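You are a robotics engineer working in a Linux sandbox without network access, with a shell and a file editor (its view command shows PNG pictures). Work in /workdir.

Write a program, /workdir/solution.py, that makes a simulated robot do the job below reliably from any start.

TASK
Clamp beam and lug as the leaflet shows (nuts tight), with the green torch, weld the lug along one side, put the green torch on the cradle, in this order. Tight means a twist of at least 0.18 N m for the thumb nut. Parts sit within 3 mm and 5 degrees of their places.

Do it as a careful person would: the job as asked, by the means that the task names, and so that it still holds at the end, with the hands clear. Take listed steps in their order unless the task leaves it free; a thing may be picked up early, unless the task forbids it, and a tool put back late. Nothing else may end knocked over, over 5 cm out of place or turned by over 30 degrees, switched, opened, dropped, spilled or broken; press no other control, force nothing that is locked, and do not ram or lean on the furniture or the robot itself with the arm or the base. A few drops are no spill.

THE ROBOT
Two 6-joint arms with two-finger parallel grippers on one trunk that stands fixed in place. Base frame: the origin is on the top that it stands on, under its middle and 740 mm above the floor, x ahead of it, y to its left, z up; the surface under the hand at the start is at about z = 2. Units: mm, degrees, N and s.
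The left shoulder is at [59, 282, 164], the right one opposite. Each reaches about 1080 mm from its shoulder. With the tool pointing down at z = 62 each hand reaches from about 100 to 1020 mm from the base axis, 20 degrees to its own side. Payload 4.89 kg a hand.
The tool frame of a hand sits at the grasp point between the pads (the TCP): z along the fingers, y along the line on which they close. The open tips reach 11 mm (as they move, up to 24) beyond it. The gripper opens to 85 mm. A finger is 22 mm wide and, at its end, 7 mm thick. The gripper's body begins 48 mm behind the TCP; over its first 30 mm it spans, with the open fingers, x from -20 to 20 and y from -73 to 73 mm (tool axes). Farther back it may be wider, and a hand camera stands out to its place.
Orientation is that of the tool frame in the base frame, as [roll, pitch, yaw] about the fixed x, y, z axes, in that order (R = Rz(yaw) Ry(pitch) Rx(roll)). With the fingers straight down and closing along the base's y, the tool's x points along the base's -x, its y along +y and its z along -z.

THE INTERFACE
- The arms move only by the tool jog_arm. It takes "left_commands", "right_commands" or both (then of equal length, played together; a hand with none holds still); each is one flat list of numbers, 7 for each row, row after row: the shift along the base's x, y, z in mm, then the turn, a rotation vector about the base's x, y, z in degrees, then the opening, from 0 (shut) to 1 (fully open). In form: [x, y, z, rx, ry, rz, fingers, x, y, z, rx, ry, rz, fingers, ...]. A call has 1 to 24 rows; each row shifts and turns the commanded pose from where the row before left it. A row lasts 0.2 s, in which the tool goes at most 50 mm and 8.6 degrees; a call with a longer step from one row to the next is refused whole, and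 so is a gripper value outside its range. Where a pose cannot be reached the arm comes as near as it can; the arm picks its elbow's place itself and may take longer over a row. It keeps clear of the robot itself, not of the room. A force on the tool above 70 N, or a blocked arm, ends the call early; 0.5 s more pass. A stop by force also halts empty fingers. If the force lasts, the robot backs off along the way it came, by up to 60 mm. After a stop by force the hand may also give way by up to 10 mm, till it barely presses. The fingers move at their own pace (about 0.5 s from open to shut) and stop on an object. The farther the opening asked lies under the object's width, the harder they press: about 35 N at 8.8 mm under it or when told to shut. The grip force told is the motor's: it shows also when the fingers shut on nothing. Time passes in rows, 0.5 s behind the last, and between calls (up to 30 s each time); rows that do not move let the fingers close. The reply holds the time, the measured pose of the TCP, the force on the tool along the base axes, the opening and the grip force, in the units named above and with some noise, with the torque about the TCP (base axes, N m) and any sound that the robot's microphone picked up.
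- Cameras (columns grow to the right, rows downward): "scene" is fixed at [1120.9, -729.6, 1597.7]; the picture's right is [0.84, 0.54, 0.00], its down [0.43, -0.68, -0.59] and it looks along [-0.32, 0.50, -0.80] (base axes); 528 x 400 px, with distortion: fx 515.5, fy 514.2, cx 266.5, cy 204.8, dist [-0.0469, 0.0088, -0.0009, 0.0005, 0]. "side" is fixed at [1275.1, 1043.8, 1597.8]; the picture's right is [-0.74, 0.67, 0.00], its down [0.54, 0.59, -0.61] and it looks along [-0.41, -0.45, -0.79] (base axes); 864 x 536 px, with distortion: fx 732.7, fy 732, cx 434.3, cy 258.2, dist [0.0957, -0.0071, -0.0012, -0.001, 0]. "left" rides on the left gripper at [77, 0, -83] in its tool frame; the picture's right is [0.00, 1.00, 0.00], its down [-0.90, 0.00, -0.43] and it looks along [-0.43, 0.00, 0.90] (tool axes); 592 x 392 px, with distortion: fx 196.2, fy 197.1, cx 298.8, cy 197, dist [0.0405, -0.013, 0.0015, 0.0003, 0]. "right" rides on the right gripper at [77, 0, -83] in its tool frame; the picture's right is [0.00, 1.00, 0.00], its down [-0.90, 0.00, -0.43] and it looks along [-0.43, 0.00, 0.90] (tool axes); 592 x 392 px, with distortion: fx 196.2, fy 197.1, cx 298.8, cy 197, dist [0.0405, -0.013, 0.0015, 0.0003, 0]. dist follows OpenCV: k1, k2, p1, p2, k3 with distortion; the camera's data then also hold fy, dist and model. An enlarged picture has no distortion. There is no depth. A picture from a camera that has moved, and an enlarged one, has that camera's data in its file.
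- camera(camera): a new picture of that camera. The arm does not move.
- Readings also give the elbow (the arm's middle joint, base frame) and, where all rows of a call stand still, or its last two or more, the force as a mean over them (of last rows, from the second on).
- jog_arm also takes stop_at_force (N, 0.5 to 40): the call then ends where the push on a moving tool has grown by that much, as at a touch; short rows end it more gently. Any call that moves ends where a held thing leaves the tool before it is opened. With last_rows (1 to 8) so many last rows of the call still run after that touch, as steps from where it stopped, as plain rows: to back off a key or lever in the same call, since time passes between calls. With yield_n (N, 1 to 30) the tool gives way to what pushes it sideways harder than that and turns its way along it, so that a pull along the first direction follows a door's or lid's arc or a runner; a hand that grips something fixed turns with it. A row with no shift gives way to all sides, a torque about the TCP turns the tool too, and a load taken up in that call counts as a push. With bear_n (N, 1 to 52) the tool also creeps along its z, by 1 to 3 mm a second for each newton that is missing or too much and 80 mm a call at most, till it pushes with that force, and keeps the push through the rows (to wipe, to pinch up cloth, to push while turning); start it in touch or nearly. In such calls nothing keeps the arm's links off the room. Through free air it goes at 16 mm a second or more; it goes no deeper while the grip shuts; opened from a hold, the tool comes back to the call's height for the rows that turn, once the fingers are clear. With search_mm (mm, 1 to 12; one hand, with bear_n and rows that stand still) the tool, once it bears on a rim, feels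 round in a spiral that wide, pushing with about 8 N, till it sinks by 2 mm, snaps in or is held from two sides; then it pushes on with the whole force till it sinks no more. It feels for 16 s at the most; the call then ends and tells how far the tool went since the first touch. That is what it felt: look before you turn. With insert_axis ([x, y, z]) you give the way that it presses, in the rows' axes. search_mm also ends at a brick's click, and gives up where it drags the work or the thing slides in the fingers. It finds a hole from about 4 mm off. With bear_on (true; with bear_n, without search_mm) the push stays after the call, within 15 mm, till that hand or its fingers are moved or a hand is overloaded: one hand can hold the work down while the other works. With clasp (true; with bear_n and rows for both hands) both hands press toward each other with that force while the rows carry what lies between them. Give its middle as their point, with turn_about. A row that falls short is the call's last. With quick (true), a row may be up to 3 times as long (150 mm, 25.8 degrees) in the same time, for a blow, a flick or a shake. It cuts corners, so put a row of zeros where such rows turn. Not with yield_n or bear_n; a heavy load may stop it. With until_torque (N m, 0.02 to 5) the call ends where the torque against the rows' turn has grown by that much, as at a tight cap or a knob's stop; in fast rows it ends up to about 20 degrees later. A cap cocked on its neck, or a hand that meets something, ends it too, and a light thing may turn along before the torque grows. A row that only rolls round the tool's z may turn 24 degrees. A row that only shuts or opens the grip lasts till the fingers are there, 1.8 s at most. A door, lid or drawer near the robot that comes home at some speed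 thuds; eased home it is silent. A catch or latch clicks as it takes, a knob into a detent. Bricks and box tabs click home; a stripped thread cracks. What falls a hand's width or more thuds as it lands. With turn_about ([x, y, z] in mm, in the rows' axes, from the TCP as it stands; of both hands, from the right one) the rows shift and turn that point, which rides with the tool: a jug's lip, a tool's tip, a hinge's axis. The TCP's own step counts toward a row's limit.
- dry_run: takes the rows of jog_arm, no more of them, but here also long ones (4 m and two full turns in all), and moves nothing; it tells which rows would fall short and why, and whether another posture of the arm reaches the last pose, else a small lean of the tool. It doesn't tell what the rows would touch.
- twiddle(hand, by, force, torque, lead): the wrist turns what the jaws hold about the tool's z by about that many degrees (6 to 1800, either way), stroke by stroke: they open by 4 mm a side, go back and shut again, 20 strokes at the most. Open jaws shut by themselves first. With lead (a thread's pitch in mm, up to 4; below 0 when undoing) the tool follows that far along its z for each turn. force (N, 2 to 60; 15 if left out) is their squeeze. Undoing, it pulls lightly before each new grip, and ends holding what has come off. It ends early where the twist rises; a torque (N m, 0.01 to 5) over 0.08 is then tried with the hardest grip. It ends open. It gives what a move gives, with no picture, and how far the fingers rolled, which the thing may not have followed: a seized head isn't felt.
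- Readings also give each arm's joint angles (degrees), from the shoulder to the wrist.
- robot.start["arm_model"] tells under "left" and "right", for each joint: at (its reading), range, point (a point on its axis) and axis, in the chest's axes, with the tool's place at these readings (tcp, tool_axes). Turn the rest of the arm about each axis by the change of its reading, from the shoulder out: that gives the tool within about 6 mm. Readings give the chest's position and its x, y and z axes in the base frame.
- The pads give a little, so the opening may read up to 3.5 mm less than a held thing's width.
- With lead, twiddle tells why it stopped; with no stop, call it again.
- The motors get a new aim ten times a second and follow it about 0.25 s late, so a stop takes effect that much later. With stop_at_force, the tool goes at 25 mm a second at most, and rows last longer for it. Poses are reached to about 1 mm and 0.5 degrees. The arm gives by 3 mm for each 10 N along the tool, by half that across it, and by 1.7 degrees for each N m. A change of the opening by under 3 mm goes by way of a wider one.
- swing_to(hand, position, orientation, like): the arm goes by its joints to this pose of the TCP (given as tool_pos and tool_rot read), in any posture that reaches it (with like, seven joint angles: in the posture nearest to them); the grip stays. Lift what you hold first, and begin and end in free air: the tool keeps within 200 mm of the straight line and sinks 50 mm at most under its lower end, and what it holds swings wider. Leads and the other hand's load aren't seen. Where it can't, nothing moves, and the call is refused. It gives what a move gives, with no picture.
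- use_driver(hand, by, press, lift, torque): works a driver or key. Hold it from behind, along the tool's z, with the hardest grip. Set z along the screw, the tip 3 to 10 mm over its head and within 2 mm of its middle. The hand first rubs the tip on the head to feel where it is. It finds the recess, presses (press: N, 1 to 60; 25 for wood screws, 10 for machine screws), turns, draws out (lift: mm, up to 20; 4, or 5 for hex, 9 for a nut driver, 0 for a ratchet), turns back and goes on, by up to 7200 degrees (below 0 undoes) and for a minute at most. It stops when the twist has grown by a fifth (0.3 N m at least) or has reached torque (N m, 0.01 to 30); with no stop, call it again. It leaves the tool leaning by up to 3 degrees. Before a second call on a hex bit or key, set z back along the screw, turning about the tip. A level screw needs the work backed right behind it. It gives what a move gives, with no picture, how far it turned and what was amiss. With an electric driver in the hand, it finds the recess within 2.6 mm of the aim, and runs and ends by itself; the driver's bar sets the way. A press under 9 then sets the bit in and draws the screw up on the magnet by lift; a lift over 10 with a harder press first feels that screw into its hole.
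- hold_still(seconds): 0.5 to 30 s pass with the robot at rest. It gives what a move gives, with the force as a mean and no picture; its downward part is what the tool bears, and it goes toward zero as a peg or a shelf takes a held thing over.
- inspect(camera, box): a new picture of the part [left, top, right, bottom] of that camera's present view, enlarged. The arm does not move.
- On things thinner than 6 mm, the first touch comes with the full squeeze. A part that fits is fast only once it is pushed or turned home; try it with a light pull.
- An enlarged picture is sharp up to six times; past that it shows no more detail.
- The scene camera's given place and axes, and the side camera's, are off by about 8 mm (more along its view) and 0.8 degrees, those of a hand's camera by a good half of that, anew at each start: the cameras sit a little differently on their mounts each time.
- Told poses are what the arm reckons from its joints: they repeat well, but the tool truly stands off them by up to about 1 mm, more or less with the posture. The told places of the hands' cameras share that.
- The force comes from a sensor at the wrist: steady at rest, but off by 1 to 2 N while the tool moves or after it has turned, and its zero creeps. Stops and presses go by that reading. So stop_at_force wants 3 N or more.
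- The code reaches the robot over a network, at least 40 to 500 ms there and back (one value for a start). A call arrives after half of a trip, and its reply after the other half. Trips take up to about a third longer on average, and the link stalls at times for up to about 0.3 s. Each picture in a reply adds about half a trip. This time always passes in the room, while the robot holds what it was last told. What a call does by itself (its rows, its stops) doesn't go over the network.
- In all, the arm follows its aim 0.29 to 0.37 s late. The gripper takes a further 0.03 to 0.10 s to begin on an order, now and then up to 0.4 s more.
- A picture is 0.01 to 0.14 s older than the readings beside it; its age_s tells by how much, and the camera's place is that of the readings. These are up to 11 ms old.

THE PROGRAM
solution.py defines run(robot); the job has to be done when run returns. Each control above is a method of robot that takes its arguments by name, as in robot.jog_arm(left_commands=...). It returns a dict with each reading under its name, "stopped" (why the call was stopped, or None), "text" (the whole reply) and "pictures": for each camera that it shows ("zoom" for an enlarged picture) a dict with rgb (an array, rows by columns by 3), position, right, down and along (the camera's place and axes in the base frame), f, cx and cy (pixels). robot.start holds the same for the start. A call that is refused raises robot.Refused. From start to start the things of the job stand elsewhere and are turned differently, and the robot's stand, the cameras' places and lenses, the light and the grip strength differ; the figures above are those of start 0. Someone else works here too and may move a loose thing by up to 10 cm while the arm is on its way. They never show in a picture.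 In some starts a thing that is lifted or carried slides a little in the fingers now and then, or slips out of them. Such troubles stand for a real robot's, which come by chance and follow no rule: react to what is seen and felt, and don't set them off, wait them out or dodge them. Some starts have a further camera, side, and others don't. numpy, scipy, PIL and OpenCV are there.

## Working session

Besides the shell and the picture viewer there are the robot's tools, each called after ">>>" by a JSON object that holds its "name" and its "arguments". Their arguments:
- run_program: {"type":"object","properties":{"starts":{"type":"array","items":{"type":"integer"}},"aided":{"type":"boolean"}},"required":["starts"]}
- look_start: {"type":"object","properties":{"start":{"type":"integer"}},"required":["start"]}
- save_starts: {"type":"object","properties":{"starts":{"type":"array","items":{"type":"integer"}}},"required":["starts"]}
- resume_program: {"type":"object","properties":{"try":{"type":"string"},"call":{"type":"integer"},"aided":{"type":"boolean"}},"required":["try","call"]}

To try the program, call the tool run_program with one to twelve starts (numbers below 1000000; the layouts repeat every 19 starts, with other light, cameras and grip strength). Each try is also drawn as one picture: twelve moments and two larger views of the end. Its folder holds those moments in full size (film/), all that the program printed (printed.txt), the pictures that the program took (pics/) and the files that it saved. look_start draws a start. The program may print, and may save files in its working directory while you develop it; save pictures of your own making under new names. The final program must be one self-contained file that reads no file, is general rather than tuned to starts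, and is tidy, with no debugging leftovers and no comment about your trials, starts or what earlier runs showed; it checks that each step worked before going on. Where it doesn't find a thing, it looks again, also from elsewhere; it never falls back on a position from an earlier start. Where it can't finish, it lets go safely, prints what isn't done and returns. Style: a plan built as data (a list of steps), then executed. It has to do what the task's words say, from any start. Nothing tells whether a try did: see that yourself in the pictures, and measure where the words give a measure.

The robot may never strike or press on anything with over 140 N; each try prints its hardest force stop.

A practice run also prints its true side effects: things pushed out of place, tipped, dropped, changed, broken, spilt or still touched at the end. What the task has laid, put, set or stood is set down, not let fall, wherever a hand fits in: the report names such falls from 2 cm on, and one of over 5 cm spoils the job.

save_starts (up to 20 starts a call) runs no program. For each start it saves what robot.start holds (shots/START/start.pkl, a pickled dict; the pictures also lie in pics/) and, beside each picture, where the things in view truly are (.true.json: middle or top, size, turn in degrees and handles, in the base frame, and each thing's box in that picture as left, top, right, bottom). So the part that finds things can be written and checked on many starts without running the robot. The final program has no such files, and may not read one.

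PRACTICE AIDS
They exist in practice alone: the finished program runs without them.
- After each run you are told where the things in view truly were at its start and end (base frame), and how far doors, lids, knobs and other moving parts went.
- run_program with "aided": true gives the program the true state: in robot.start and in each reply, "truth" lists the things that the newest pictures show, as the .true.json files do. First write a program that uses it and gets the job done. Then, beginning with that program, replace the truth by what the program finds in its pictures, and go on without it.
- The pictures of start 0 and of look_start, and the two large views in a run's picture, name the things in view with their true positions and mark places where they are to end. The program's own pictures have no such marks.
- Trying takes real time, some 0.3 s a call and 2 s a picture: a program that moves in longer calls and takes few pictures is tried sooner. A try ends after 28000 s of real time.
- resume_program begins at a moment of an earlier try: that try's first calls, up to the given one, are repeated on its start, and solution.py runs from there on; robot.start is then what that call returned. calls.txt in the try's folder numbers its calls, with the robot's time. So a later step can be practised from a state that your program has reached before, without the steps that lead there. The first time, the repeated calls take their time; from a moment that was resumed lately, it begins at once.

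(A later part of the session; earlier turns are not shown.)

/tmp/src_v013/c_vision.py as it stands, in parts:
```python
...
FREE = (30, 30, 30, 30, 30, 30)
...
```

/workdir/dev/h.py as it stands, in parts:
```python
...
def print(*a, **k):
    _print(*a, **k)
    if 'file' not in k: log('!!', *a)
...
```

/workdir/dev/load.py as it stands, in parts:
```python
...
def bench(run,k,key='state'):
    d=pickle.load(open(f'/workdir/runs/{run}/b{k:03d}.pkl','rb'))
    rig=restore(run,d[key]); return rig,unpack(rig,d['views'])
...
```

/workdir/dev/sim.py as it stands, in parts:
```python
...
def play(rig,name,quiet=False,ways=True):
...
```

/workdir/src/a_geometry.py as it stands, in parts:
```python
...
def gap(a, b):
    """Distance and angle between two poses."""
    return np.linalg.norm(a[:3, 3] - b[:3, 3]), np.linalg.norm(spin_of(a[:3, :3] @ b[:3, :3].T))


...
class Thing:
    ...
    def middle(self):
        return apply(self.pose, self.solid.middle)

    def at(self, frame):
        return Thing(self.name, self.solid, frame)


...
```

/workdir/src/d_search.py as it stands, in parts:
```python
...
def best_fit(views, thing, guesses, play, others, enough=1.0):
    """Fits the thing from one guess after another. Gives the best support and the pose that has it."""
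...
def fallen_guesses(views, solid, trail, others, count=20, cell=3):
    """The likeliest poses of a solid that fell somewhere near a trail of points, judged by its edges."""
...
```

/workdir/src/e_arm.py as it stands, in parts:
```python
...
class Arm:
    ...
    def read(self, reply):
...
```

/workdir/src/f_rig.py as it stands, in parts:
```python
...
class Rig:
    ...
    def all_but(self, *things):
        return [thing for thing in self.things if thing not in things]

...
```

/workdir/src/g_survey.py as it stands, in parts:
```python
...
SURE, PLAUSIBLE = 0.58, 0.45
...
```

```bash
cd /workdir && cat src/j_weld.py src/k_plan.py; cat dev/h.py dev/build.py dev/sim.py dev/load.py
```

```text
# ---------------------------------------------------------------- welding, and tidying up

STANDOFF, STAND_BACK, WELD_SPEED = 12.5, 40, 5.5
SEAM_END, BEAD_RIPPLE = LUG_HALF_LENGTH + 1, 0.9
TRIGGER_GRASP = grasps_at((-37, -0.7, 0), Y, 31.5, 9, (27,))[1]
TRIGGER_FREE, TRIGGER_PRESSED = 54, 27
SIGN_TOLERANCE = 25


def seam_frame(rig):
    """The middle of the corner on the lug's far side: x towards the lug, y along the corner, z up."""
    lug = rig.one("lug").pose
    outward = unit(lug[:3, 1] * [1, 1, 0] * np.sign(lug[0, 1]))
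    return pose(np.append(lug[:2, 3], BEAM_TOP) + LUG_HALF_THICKNESS * outward,
                np.column_stack([-outward, np.cross(outward, Z), Z]))


def torch_at_seam(rig, along, standoff):
    """The torch's pose with its nozzle aimed at 45 degrees into the corner."""
    return seam_frame(rig) @ pose(along * Y - NOZZLE_END - standoff * NOZZLE_WAY)


def bare_places(rig):
    """The places along the corner that show no bead. A bead is rippled, where the bare corner is smooth."""
    seam = seam_frame(rig)
    places = np.arange(-30, 31, 5)
    patch = grid((-1.5, -2.5), (1.5, 2.5), 0.25) @ [X + Z, Y] + 2.2 * (Z - X)
    ripples = np.full(len(places), -np.inf)
    for camera in rig.finders:
        view = rig.look(camera, seam[:3, 3], 40)
        for k, place in enumerate(places):
            points = apply(seam, patch + place * Y)
            if view.shows(points.reshape(-1, 3), rig.things).all():
                tone = cv2.remap(view.tone, np.float32(view.project(points)[0]), None, cv2.INTER_LINEAR).mean(2)
                ripples[k] = max(ripples[k], np.std(tone - ndimage.gaussian_filter1d(tone, 4, axis=1)) - view.grain)
    seen = np.isfinite(ripples)
    if seen.mean() < 0.5:
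        raise Trouble("the corner to be welded cannot be seen")
    return places[np.interp(places, places[seen], ripples[seen]) < BEAD_RIPPLE]


def take_torch(rig):
    """Takes the torch by the back of its handle; one that has fallen over goes back to its cradle first."""
    arm, torch, grasp = rig.arms["left"], rig.one("torch"), KINDS["torch"].grasps[0]
    check_bench(rig)
    for _ in range(2):
        stance = best_stance(rig, arm, torch, Place(torch.pose, KINDS["torch"].seat.lead_in), grasp)
        if stance.place:
            return take(rig, arm, torch, grasp, stance)
        fit_part(rig, "torch")
        rig.fitted.remove(torch)
    raise Trouble("the left hand cannot take the torch")


def lay_bead(rig, begin, end):
    """The left hand guides the torch; the right one goes along with it and pinches the trigger."""
    holder, helper = rig.arms["left"], rig.arms["right"]
    torch = holder.held
    line_up(rig, holder, torch_at_seam(rig, begin, STANDOFF))
    rig.set_fingers(helper, TRIGGER_FREE)
    rig.travel(helper, helper.joints_for(shifted(torch.pose @ TRIGGER_GRASP.pose, 50 * Z))[0])
    line_up(rig, holder, torch_at_seam(rig, begin, STANDOFF))

    count = int(np.ceil((end - begin) / (WELD_SPEED * ROW_SECONDS)))
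    rows = np.zeros((4 + count, 6))
    rows[4:, :3] = seam_frame(rig)[:3, 1] * (end - begin) / count
    try:
        if rig.feel_to(helper, torch.pose @ TRIGGER_GRASP.pose, 6, 15) > 2.5:
            raise Trouble("the fingers met something on their way to the trigger")
        helper.asked_opening = TRIGGER_PRESSED
        for part in np.array_split(rows, int(np.ceil(len(rows) / ROWS_IN_CALL))):
            stopped = rig.jog({holder: part, helper: part})["stopped"]
            if stopped or abs(helper.opening - TRIGGER_GRASP.width) > 1.8:
                raise Trouble(f"the weld was cut short ({stopped})")
    finally:
        rig.set_fingers(helper, TRIGGER_FREE)
        helper.way_out = [shifted(helper.pose, 50 * Z)]
    withdraw(rig, helper)
    rig.park(helper)
    rig.move(holder, torch_at_seam(rig, end, STAND_BACK) @ inverse(holder.grip), 0.2)


def weld(rig):
    """Welds what is bare of the corner, till the bead is seen to run from end to end."""
    take_torch(rig)
    arm = rig.arms["left"]
    for _ in range(3):
        rig.travel(arm, arm.joints_for(torch_at_seam(rig, SEAM_END, STAND_BACK) @ inverse(arm.grip))[0])
        measure_grip(rig, arm)
        bare = bare_places(rig)
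        if not len(bare):
            return
        begin, end = max(bare[0] - 8, -SEAM_END), min(bare[-1] + 8, SEAM_END)
        rig.move(arm, torch_at_seam(rig, begin, STAND_BACK) @ inverse(arm.grip), 0.2)
        lay_bead(rig, begin, end)
    raise Trouble("the bead does not run from end to end")


def hang_up_torch(rig):
    arm = rig.arms["left"]
    if arm.held:
        put(rig, arm, replace(arm.held_from, place=free_seats(rig, "torch")[0]))
    else:
        check_bench(rig)
        if max(gap(rig.one("torch").pose, rig.homes["torch"])) > 4:
            fit_part(rig, "torch")


def pushing_way(sign, home, height, lean):
    """Tool poses that set the open finger tips on a sign's face, slide it nearly home, and leave it."""
    face = sign.solid.points[sign.solid.points[:, 2] > height - 4, 0].max()
    touch = station((face, 0, height), 0, lean * Y) @ pose([-11, 0, -tip_reach(FULL_OPENING)])
    return [sign.pose @ pose([12, 0, 100]) @ touch, sign.pose @ pose(12 * X) @ touch, sign.pose @ touch,
            home @ pose(10 * X) @ touch, home @ pose(25 * X) @ touch, home @ pose([25, 0, 100]) @ touch]


def push_back(rig, sign):
    ways = [(arm, pushing_way(sign, rig.homes[sign.name], height, lean))
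            for arm in rig.arms.values() for height, lean in ((22, 30), (40, 32), (60, 36), (65, 30))]
    costs = [way_cost(rig, arm, sign, frames, FULL_OPENING) for arm, frames in ways]
    if min(costs) == np.inf:
        raise Trouble(f"no hand can reach the {sign.name}")
    arm, frames = ways[np.argmin(costs)]
    rig.set_fingers(arm, FULL_OPENING)
    rig.travel(arm, arm.joints_for(frames[0])[0])
    arm.way_out = frames[:1]
    if rig.feel_to(arm, frames[1], 8, 24) < 3:
        for frame in frames[2:4]:
            rig.feel_to(arm, frame, 10, 18)
        arm.way_out = [arm.pose @ inverse(frames[3]) @ frame for frame in frames[4:]]
    withdraw(rig, arm)


def restore_signs(rig):
    """The left shoulder shoves the card when the arm reaches far to the left."""
    for _ in range(3):
        check_bench(rig)
        shoved = [thing for thing in rig.things
                  if thing.name in SIGNS and gap(thing.pose, rig.homes[thing.name])[0] > SIGN_TOLERANCE]
        if not shoved:
            return
        push_back(rig, shoved[0])
    raise Trouble(f"the {shoved[0].name} does not go back to its place")


# ---------------------------------------------------------------- the plan

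ATTEMPTS = 8


@dataclass
class Step:
    title: str
    action: object
    arguments: tuple = ()


PLAN = [
    Step("look the bench over", survey),
    Step("stand the first shoe in its ringed holes", fit_part, ("shoe",)),
    Step("stand the second shoe in its ringed holes", fit_part, ("shoe",)),
    Step("lay the beam into the shoes", fit_part, ("beam",)),
    Step("put the first strap on its stud", fit_part, ("strap",)),
    Step("put the second strap on its stud", fit_part, ("strap",)),
    Step("screw the first nut tight", fit_part, ("nut",)),
    Step("screw the second nut tight", fit_part, ("nut",)),
    Step("set the lug into the forks", fit_part, ("lug",)),
    Step("weld the lug along one side", weld),
    Step("put the torch on its cradle", hang_up_torch),
    Step("leave the card and the leaflet where they stood", restore_signs),
]


def put_back(rig, arm):
    """Sets the held thing down where it came from, by feel alone if it cannot be lined up."""
    place = arm.held_from.place
    try:
        lower(rig, arm, place)
    except Trouble:
        if not arm.held:
            raise
        goal = place.pose @ inverse(arm.grip)
        rig.travel(arm, arm.joints_for(shifted(goal, (place.lead_in + 30) * Z))[0])
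        rig.feel_to(arm, goal, 5, 12)
    let_go(rig, arm, arm.held_from.opening)


def free_hands(rig):
    """Puts back what the hands hold, and draws them away."""
    for arm in (rig.arms["right"], rig.arms["left"]):
        if arm.held:
            put_back(rig, arm)
        elif arm.way_out:
            rig.set_fingers(arm, max(arm.asked_opening, arm.opening + 12 * (arm.squeeze > 3)))
            withdraw(rig, arm)
        rig.park(arm)


def carry_out(rig, step):
    for attempt in range(ATTEMPTS):
        try:
            if attempt:
                free_hands(rig)
            step.action(rig, *step.arguments)
            return True
        except (Trouble, rig.robot.Refused) as trouble:
            print(f"{step.title}: {trouble}")
    return False


def run(robot):
    rig = Rig(robot)
    for number, step in enumerate(PLAN):
        if not carry_out(rig, step):
            print("Not done: " + "; ".join(left.title for left in PLAN[number:]))
            break
    carry_out(rig, Step("take the hands away", free_hands))
# ---- dev harness
import pickle, time, traceback, os, sys
np.set_printoptions(precision=2, suppress=True, linewidth=200)
DEV = dict(n=0, log=None, k=0, rig=None)
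RESUME = None   # (state file, first step)
LAST = None
def log(*a):
    if DEV['log'] is None: DEV['log'] = open('log.txt', 'w')
    print(*a, file=DEV['log'], flush=True)
def brief(p): return f"{p[:3,3].round(1)} h{heading(p):.1f} t{angle_between(p[:3,2],Z):.1f}"
class Spy:
    def __init__(s, robot): s._r = robot; s.start = robot.start; s.Refused = robot.Refused
    def __getattr__(s, name):
        def f(**k):
            try: r = getattr(s._r, name)(**k)
            except s._r.Refused as e:
                log('  REFUSED', name, e); raise
            DEV['n'] += 1
            if name not in ('inspect', 'camera'):
                sides = [x for x in ('left', 'right') if x + '_commands' in k or k.get('hand') == x]
                extra = [l for l in r['text'].split('\n') if l and not l.startswith(('left_', 'right_', 'chest', 'clock', 'left joints', 'right joints'))]
                who = [fr.name for fr in traceback.extract_stack()[-8:-1] if fr.name not in ('call', 'jog', 'follow', 'wrapped', '_spy_jog')][-2:]
                if name == 'hold_still' and DEV['rig']: sides = [x for x, a in DEV['rig'].arms.items() if a.held]
                if sides or extra:
                    log(f"  {DEV['n']} {r.get('clock')}s {'/'.join(who)}", *[f"{x[0]} {r[x+'_tool_pos']} e{(r[x+'_tool_pos']-DEV.get('aims',{}).get(x,np.array(r[x+'_tool_pos']))).round(1).tolist()} F{r[x+'_contact_force']} T{r[x+'_wrist_torque']} o{r[x+'_opening']} g{r[x+'_grasp_force']}".replace(', ', ' ') for x in sides], *extra)
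            elif 'truth' in r: DEV['truth'] = r['truth']
            return r
        return f
def _draw(v, things, others):
    im = v.rgb[..., ::-1].copy()
    for t in things:
        i = v.visible_edges(t, [*things, *others])
        if not len(i): continue
        px, _ = v.project(apply(t.pose, t.solid.points[i])); _, _, m, c, ps = v.match_edges(t, i, 0.8)
        for p, ok in zip(px, (np.abs(m) < np.maximum(0.8, 1.1 * ps)) & (c > 0.25)):
            cv2.circle(im, tuple((p * 16).round().astype(int)), 14, ((0, 255, 0) if t is things[0] else (255, 255, 0)) if ok else (0, 0, 255), -1, cv2.LINE_AA, 4)
    return cv2.resize(im, (int(im.shape[1] * 392 / im.shape[0]), 392), interpolation=cv2.INTER_AREA)
def _state(rig):
    ix = {id(t): k for k, t in enumerate(rig.things)}
    return dict(mounts=rig.mounts, things=[(t.name, t.pose) for t in rig.things], fitted=[ix[id(t)] for t in rig.fitted], lost=[ix[id(t)] for t in rig.lost], homes=rig.homes, trail=rig.trail,
                arms={s: (ix.get(id(a.held)), a.grip, a.held_width, a.held_from and (a.held_from.place.pose, a.held_from.place.lead_in, a.held_from.opening), a.asked_opening, a.way_out, a.pose, a.opening) for s, a in rig.arms.items()}, call=DEV['n'])
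def _pack(v): return dict(camera=v.camera, balls=v.robot_balls, jpg=cv2.imencode('.jpg', v.rgb, [1, 97])[1], picture=dict(f=v.focal, cx=v.centre[0], cy=v.centre[1], position=v.told[:3, 3], right=v.told[:3, 0], down=v.told[:3, 1], along=v.told[:3, 2]))
_look = Rig.look
def _spy_look(self, *a, **k):
    v = _look(self, *a, **k); DEV.setdefault('views', []).append(v); return v
Rig.look = _spy_look
_jog = Rig.jog
def _spy_jog(self, rows, **o):
    aims = {a: a.aim[:3, 3] + np.sum(r, axis=0)[:3] for a, r in rows.items()}
    DEV['aims'] = {a.side: p for a, p in aims.items()}
    try: return _jog(self, rows, **o)
    finally: DEV['aims'] = {}
Rig.jog = _spy_jog
_measure = measure
def measure(rig, thing, *a, **k):
    before = thing.pose; DEV['views'] = []; state = _state(rig)
    ok = _measure(rig, thing, *a, **k)
    views = DEV['views']; DEV['k'] += 1; others = rig.all_but(thing)
    log(f" M{DEV['k']} {thing.name} {ok} {brief(thing.pose)} moved {thing.pose[:3,3]-before[:3,3]} {spin_of(thing.pose[:3,:3]@before[:3,:3].T)}", ' '.join('%s %.2f/%d' % (v.camera[:2], *support([v], thing, others)) for v in views))
    pickle.dump(dict(state=state, index=rig.things.index(thing), after=thing.pose, views=[_pack(v) for v in views], poses=[v.pose for v in views]), open(f"m{DEV['k']:03d}.pkl", 'wb'))
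    return ok
_find = find
def find(rig, views, thing):
    t = time.process_time(); ok = _find(rig, views, thing)
    log(f" find {thing.name} {ok} {len(views)} views", brief(thing.pose) + ' %.2f/%d' % support(views, thing, rig.things, 1.2) if ok else '', f'{time.process_time()-t:.0f}s')
    return ok
def _with_views(f):
    def wrapped(rig):
        DEV['views'] = []; state = _state(rig)
        try: f(rig)
        finally:
            DEV['k'] += 1
            pickle.dump(dict(state=state, end=_state(rig), views=[_pack(v) for v in DEV['views']]), open(f"b{DEV['k']:03d}.pkl", 'wb'))
        log(f" B{DEV['k']}", ' '.join('%s %.2f/%d' % (t.name, *support(DEV['views'][:2 * len(rig.finders) - 2], t, rig.things, 1.5)) for t in rig.things if t.name in PARTS + SIGNS))
    return wrapped
check_bench = _with_views(check_bench)
_bare = bare_places
def bare_places(rig):
    DEV['views'] = []; state = _state(rig); r = _bare(rig); DEV['k'] += 1
    pickle.dump(dict(state=state, end=state, views=[_pack(v) for v in DEV['views']]), open(f"b{DEV['k']:03d}.pkl", 'wb'))
    log(f" SEAM{DEV['k']}", r)
    return r
PLAN[0].action = _with_views(survey)
_choose = choose_transfer
def choose_transfer(rig, name):
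    t = time.process_time(); m = _choose(rig, name)
    a, b = m.take.place.pose @ m.grasp.pose, m.leave.place.pose @ m.grasp.pose
    log(f" PLAN {name} {m.thing.middle.round()} {m.arm.side} w{m.grasp.width:.0f} {'' if m.leave.place.is_seat else 'STOP'} to {brief(m.leave.place.pose)} cost {m.cost:.1f} ({m.take.cost:.1f} {m.leave.cost:.1f}) lean {angle_between(a[:3,2],-Z):.0f} {angle_between(b[:3,2],-Z):.0f} {time.process_time()-t:.0f}s")
    return m
_print = print
def print(*a, **k):
    _print(*a, **k)
    if 'file' not in k: log('!!', *a)
_carry = carry_out
def carry_out(rig, step):
    k = ALL.index(step) if step in ALL else 99; DEV['rig'] = rig
    pickle.dump(_state(rig), open(f'state{k}.pkl', 'wb'))
    log(f"STEP {k} {step.title} (call {DEV['n']}, {time.time()-DEV['t0']:.0f}s)")
    return _carry(rig, step)
ALL = list(PLAN)
_init = Rig.__init__
def _resumed(self, robot):
    if RESUME:
        robot.start = pickle.load(open(f'/workdir/runs/{RESUME[0]}/first.pkl', 'rb'))
    pickle.dump(robot.start, open('first.pkl', 'wb'))
    _init(self, robot)
    if RESUME:
        s = pickle.load(open(f'/workdir/runs/{RESUME[0]}/state{RESUME[1]}.pkl', 'rb'))
        self.call('hold_still', seconds=0.5)
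        for a in self.arms.values(): a.aim = a.pose
        self.mounts, self.homes = s['mounts'], s['homes']; DEV['n'] += s['call']
        self.things = [Thing(n, PLATE if n == 'plate' else SEARCHES[n][0], p) for n, p in s['things']]
        self.fitted, self.lost = [[self.things[k] for k in s[key]] for key in ('fitted', 'lost')]
        for side, a in self.arms.items():
            h, a.grip, a.held_width, a.held_from, a.asked_opening, a.way_out = s['arms'][side][:6]
            a.held = None if h is None else self.things[h]
            a.held_from = Stance(0, Place(*a.held_from[:2]), a.held_from[2]) if isinstance(a.held_from, tuple) else None
Rig.__init__ = _resumed
_run = run
def run(robot):
    DEV['t0'] = time.time()
    PLAN[:] = ALL[RESUME[1] if RESUME else 0:LAST]
    try: _run(Spy(robot))
    except Exception:
        print(traceback.format_exc()[-900:])
    if DEV['rig']: pickle.dump(_state(DEV['rig']), open(f'state{LAST or len(ALL)}.pkl', 'wb'))
    log(f"END call {DEV['n']} {time.time()-DEV['t0']:.0f}s")
"""build.py [tail.py ...]: concatenates src/*.py and the given dev tails into solution.py"""
import sys,glob
text=''.join(open(f).read() for f in sorted(glob.glob('/workdir/src/*.py')))
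for f in sys.argv[1:]:
    text+='\n\n'+(open(f).read() if f.endswith('.py') else f+'\n')
open('/workdir/solution.py','w').write(text)
compile(text,'solution.py','exec')
print(len(text.split('\n')),'lines')
"""offline dry run of the planner, with travel"""
exec(open('/workdir/dev/load.py').read())
def go(rig,arm,goal):
    t=time.process_time()
    for k,r in enumerate((22,8)):
        way=rig.way_to(arm,goal,r)
        if way: break
    arm.joints=goal; arm.pose=arm.posture(goal)[0][0]
    t=time.process_time()-t
    return ('NOWAY' if not way else f"{len(way)}{'t'*k}")+(f'({t:.0f}s)' if t>3 else '')
def play(rig,name,quiet=False,ways=True):
    out=[]
    for n in range(5):
        t=time.process_time()
        try: m=choose_transfer(rig,name)
        except Trouble as e: out.append('FAIL '+str(e)); return False,out
        s=tell(m)+f' {time.process_time()-t:.0f}s'; a=m.arm; a.opening=m.take.opening; w=[]
        if ways:
            tool=m.take.place.pose@m.grasp.pose; w.append(go(rig,a,a.joints_for(tool@APPROACH)[0]))
            a.held,a.grip,a.opening=m.thing,inverse(m.grasp.pose),m.grasp.width; a.joints=a.joints_for(shifted(tool,m.take.lift))[0]
            tool=m.leave.place.pose@m.grasp.pose; w.append(go(rig,a,a.joints_for(shifted(tool,(m.leave.place.lead_in+33)*Z))[0]))
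        m.thing.pose=m.leave.place.pose.copy()
        if ways:
            a.held=None; a.opening=m.leave.opening; a.joints=a.joints_for(tool@APPROACH)[0]; w.append(go(rig,a,REST_JOINTS))
        out.append(s+' '+' '.join(w))
        if m.leave.place.is_seat:
            if name=='nut': m.thing.pose=shifted(m.thing.pose,-7*Z)
            rig.fitted.append(m.thing); return True,out
    return False,out+['LOOP']
if __name__=='__main__':
  for run in sys.argv[1:]:
    rig=world('/workdir/runs/'+run)[0] if run.startswith('007') else state(run,1)
    lines=[]
    for name in ('shoe','shoe','beam','strap','strap','nut','nut','lug'):
        ok,out=play(rig,name)
        if not ok or len(out)>1 or 'NOWAY' in out[0] or 't' in out[0].split('s ')[-1]: lines+=out
    print(run,*lines,sep='\n  ',flush=True)
import pickle,time,glob,json,sys
for _f in sorted(glob.glob('/workdir/src/*.py')): exec(compile(open(_f).read(),_f,'exec'))
exec(open('/workdir/dev/draw.py').read())
class Fake:
    def __init__(s,start): s.start=start
def start_of(s): return pickle.load(open(f'/workdir/shots/{s}/start.pkl','rb'))
def truth_of(s):
    seen={}
    for f in glob.glob(f'/workdir/shots/{s%19}/pics/*.true.json'):
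        for t in json.load(open(f))['things']: seen[(t['name'],tuple(t.get('centre',t.get('top'))))]=t
    return [t for k,t in sorted(seen.items())]
def survey_of(run):
    d=pickle.load(open(f'{run}/survey.pkl','rb'))
    rig=Rig(Fake(d['start']))
    for a in rig.arms.values(): a.joints=REST_JOINTS.copy(); a.pose=a.posture(REST_JOINTS)[0][0]
    return rig,[View(e['camera'],e['picture'],e['balls']).mounted(np.eye(4)) for e in d['log']]
def versus(t,s,key):
    T=min([x for x in truth_of(s) if key in x['name']],key=lambda x:np.linalg.norm(np.array(x['centre'])-t.middle))
    return f"{(t.middle-T['centre']).round(1)} yaw {wrap(heading(t.pose)+180-T['yaw']):.0f} tilt {angle_between(t.pose[:3,2],Z):.0f}/{T['tilt']}"
def world(run):
    rig,views=survey_of(run)
    rig.mounts,T=pickle.load(open(run+'/world.pkl','rb'))
    rig.things=[Thing(n,PLATE if n=='plate' else SEARCHES[n][0],p) for n,p in T]
    for v in views: v.mounted(rig.mounts[v.camera])
    return rig,views
def tell(m):
    a,b=m.take.place.pose@m.grasp.pose,m.leave.place.pose@m.grasp.pose
    return f"{m.thing.name} {m.thing.middle[:2].round()} {m.arm.side[0]} w{m.grasp.width:.0f} {'' if m.leave.place.is_seat else 'STOP'} to {m.thing.at(m.leave.place.pose).middle.round()} dn{-m.leave.place.pose[2,:3].round(1)} cost {m.cost:.1f} ({m.take.cost:.1f} {m.leave.cost:.1f}) lean {angle_between(a[:3,2],-Z):.0f} {angle_between(b[:3,2],-Z):.0f}"
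def why(rig,arm,thing,place,g,spare=5):
    tool=place@g.pose
    joints = arm.joints_for([tool, blend(tool, tool @ APPROACH, 0.3), tool @ APPROACH, shifted(tool, (KINDS[thing.name].lead_in+40) * Z)])
    head=f'{arm.side[0]} w{g.width:.0f} lean {angle_between(tool[:3,2],-Z):.0f} q{joints[0].round()}'
    if not arm.allows(joints).all(): return head+' joints'
    b=arm.balls(joints,g.width+2*spare)[:,5:]
    out=[]
    for t in rig.all_but(thing)+[None]:
        r=room_around(b,[t] if t else [])
        k=np.unravel_index(r.argmin(),r.shape)
        out.append((round(float(r.min())-0.1*(t is None),1),t.name if t else 'bench',int(k[0]),int(k[1]+5-35)))
    return f"{head} {sorted(out)[:2]} {rig.room(arm, joints, g.width+2*spare, None, rig.all_but(thing), REST_JOINTS).min(1)[:2].round()}"
def restore(run,s):
    rig=Rig(Fake(pickle.load(open(f'/workdir/runs/{run}/first.pkl','rb'))))
    rig.mounts,rig.homes,rig.trail=s['mounts'],s['homes'],s.get('trail')
    rig.things=[Thing(n,PLATE if n=='plate' else SEARCHES[n][0],p) for n,p in s['things']]
    rig.fitted,rig.lost=[[rig.things[k] for k in s[key]] for key in ('fitted','lost')]
    for side,a in rig.arms.items():
        h,a.grip,a.held_width,a.held_from,a.asked_opening,a.way_out,a.pose,a.opening=s['arms'][side]
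        a.held=None if h is None else rig.things[h]; a.joints=a.joints_for(a.pose)[0]; a.aim=a.pose
    return rig
def unpack(rig,packed):
    return [View(e['camera'],dict(e['picture'],rgb=cv2.imdecode(e['jpg'],1)),e['balls']).mounted(rig.mounts[e['camera']]) for e in packed]
def moment(run,k):
    d=pickle.load(open(f'/workdir/runs/{run}/m{k:03d}.pkl','rb'))
    rig=restore(run,d['state']); return rig,unpack(rig,d['views']),rig.things[d['index']],d
def bench(run,k,key='state'):
    d=pickle.load(open(f'/workdir/runs/{run}/b{k:03d}.pkl','rb'))
    rig=restore(run,d[key]); return rig,unpack(rig,d['views'])
def state(run,k): return restore(run,pickle.load(open(f'/workdir/runs/{run}/state{k}.pkl','rb')))
def crop(v,things,others,centre,radius,H=300,label=''):
    p,dep=v.project(centre); r=radius*v.focal/dep; sc=H/2/r
    M=np.array([[sc,0,H*0.755-sc*p[0]],[0,sc,H/2-sc*p[1]]])
    im=cv2.warpAffine(v.rgb[...,::-1].copy(),M,(int(H*1.51),H),flags=cv2.INTER_CUBIC)
    for t in things:
        i=v.visible_edges(t,[*things,*others])
        if not len(i): continue
        px,_=v.project(apply(t.pose,t.solid.points[i])); _,_,m,c,ps=v.match_edges(t,i,0.8)
        for q,ok in zip(px@M[:,:2].T+M[:,2],(np.abs(m)<np.maximum(0.8,1.1*ps))&(c>0.25)):
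            cv2.circle(im,tuple((q*16).round().astype(int)),16,((0,255,0) if t is things[0] else (255,255,0)) if ok else (0,0,255),-1,cv2.LINE_AA,4)
    cv2.putText(im,label+' '+v.camera,(4,14),0,0.5,(255,0,255),1)
    return im
```

```bash
cd /workdir && ls runs/013_start50 | tr '\n' ' '; tail -n 12 dev/load.py | head -0; cat dev/draw.py | head -40; cat > /tmp/t1.py <<'E'
exec(open('/workdir/dev/load.py').read())
import re
fs=sorted(glob.glob('/workdir/runs/013_start50/b*.pkl'))
for f in fs:
    d=pickle.load(open(f,'rb')); print(f,len(d['views']),d['state']['lost'],d['end']['lost'])
E
python /tmp/t1.py; grep -n '!!\|STEP\|find' runs/013_start50/log.txt | tail -n 14 | cut -c1-200
```

```text
b001.pkl b002.pkl b008.pkl b014.pkl b017.pkl b018.pkl calls.txt film film.png first.pkl log.txt m003.pkl m004.pkl m005.pkl m006.pkl m007.pkl m009.pkl m010.pkl m011.pkl m012.pkl m013.pkl m015.pkl m016.pkl pics printed.txt solution.py state0.pkl state1.pkl state12.pkl state2.pkl state99.pkl np.set_printoptions(precision=2,suppress=True,linewidth=160)
def draw(v,things,others=(),sc=1,label=''):
    im=cv2.resize(v.rgb[...,::-1],None,fx=sc,fy=sc,interpolation=cv2.INTER_CUBIC).copy()
    for t in things:
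        i=v.visible_edges(t,[*things,*others])
        if not len(i): continue
        px,_=v.project(apply(t.pose,t.solid.points[i]))
        _,_,m,c,ps=v.match_edges(t,i,0.8)
        for p,ok in zip(px,(np.abs(m)<np.maximum(0.8,1.1*ps))&(c>0.25)):
            cv2.circle(im,tuple((((p+0.5)*sc-0.5)*16).round().astype(int)),14,(0,255,0) if ok else (0,0,255),-1,cv2.LINE_AA,4)
    cv2.putText(im,label,(4,14),0,0.5,(255,0,255),1)
    return im
def sheet(ims,cols=3,out='/workdir/dev/t.png',sc=1):
    H=min(i.shape[0] for i in ims); W=int(H*1.51)
    o=[]
    for i in ims:
        k=min(H/i.shape[0],W/i.shape[1])*sc
        if abs(k-1)>0.02: i=cv2.resize(i,None,fx=k,fy=k,interpolation=cv2.INTER_AREA)
        c=np.zeros((int(H*sc),int(W*sc),3),np.uint8); i=i[:c.shape[0],:c.shape[1]]; c[:i.shape[0],:i.shape[1]]=i; o.append(c)
    while len(o)%cols: o.append(o[0]*0)
    cv2.imwrite(out,np.vstack([np.hstack(o[i:i+cols]) for i in range(0,len(o),cols)]))
def tri(obs):
    A=np.zeros((3,3));b=np.zeros(3)
    for v,p in obs:
        d=v.rays(np.array(p,float)); M=np.eye(3)-np.outer(d,d); A+=M;b+=M@v.pose[:3,3]
    return np.linalg.solve(A,b)
def onz(v,p,z):
    d=v.rays(np.array(p,float)); return v.pose[:3,3]+d*(z-v.pose[2,3])/d[2]
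/workdir/runs/013_start50/b001.pkl 13 [] []
/workdir/runs/013_start50/b002.pkl 6 [] []
/workdir/runs/013_start50/b008.pkl 6 [] []
/workdir/runs/013_start50/b014.pkl 6 [] []
/workdir/runs/013_start50/b017.pkl 6 [8] []
/workdir/runs/013_start50/b018.pkl 6 [] []
28: find lug True 13 views [390.1 409.8   8.1] h90.3 t0.2 0.66/1521 0s
29: find torch True 13 views [525.8 469.3  85.7] h-155.2 t0.4 0.62/3955 1s
31:STEP 1 stand the first shoe in its ringed holes (call 26, 221s)
32: find leaflet True 6 views [ 213.  -201.1    0. ] h-0.9 t0.0 0.57/1122 2s
79:STEP 2 stand the second shoe in its ringed holes (call 114, 510s)
81: find leaflet True 6 views [ 213.8 -201.2    0. ] h-0.7 t0.0 0.52/1123 1s
94:!! stand the second shoe in its ringed holes: the shoe slipped out of the fingers
96: find leaflet True 6 views [ 213.6 -201.2    0. ] h-0.7 t0.0 0.54/1118 2s
97: find shoe True 6 views [ 569.5 -281.2   44.6] h-160.8 t109.7 0.70/1308 2s
99:!! stand the second shoe in its ringed holes: no hand can take the shoe as it lies
100: find leaflet True 6 views [ 213.1 -201.1    0. ] h-0.9 t0.0 0.56/1118 2s
102:!! stand the second shoe in its ringed holes: no hand can take the shoe as it lies
103:!! Not done: stand the second shoe in its ringed holes; lay the beam into the shoes; put the first strap on its stud; put the second strap on its stud; screw the first nut tight; screw the second 
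104:STEP 99 take the hands away (call 151, 603s)
```

```bash
cd /workdir && cat > /tmp/t1.py <<'E'
exec(open('/workdir/dev/sim.py').read().split("if __name__")[0])
rig,views=bench('013_start50',17)
end=bench('013_start50',17,'end')[0]
t=rig.lost[0]; true=end.things[-1]
print(true.name,true.middle,t.middle)
rig.trail=np.array([t.middle])
t0=time.time()
g=fallen_guesses(views,t.solid,rig.trail,rig.all_but(t))
print(time.time()-t0)
for f in g: print(np.round(gap(f,true.pose)), t.at(f).middle.round())
t0=time.time()
s,p=best_fit(views,t,g,FREE,rig.all_but(t),SURE); print(s,gap(p,true.pose),time.time()-t0)
print(*play(end,'shoe')[1],sep='\n')
E
python /tmp/t1.py
```

```text
shoe [ 591.18 -320.47   29.32] [ 669.69 -164.82  138.09]
18.10154104232788
[364. 102.] [297. -73.  83.]
[  9. 180.] [ 605. -316.   29.]
[ 12. 176.] [ 602. -315.   32.]
[41. 92.] [ 613. -313.   24.]
[ 31. 162.] [ 560. -205.   56.]
[118.  69.] [ 685. -195.   22.]
[ 76. 154.] [ 591. -303.   31.]
[ 96. 173.] [ 632. -189.   54.]
[119.  69.] [ 686. -197.   25.]
[ 94. 170.] [ 633. -202.   56.]
[99. 50.] [ 661. -238.   43.]
[138.  65.] [ 675. -174.   29.]
0.26419002 (np.float64(362.2285542241704), np.float64(97.8636173215763)) 1.1318302154541016
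shoe [ 591. -320.] l w35 STOP to [320. 150.  28.] dn[-0.1  1.   0.2] cost 9.0 (0.3 0.2) lean 12 18 1s 2 3 2
shoe [320. 150.] r w35  to [490. 256.  89.] dn[ 0.  0. -1.] cost 3.3 (1.2 1.5) lean 49 55 1s 6(8s) 4 5
```

```bash
cd /workdir && python dev/build.py dev/h.py "ATTEMPTS=5"
```

```text
1998 lines
```

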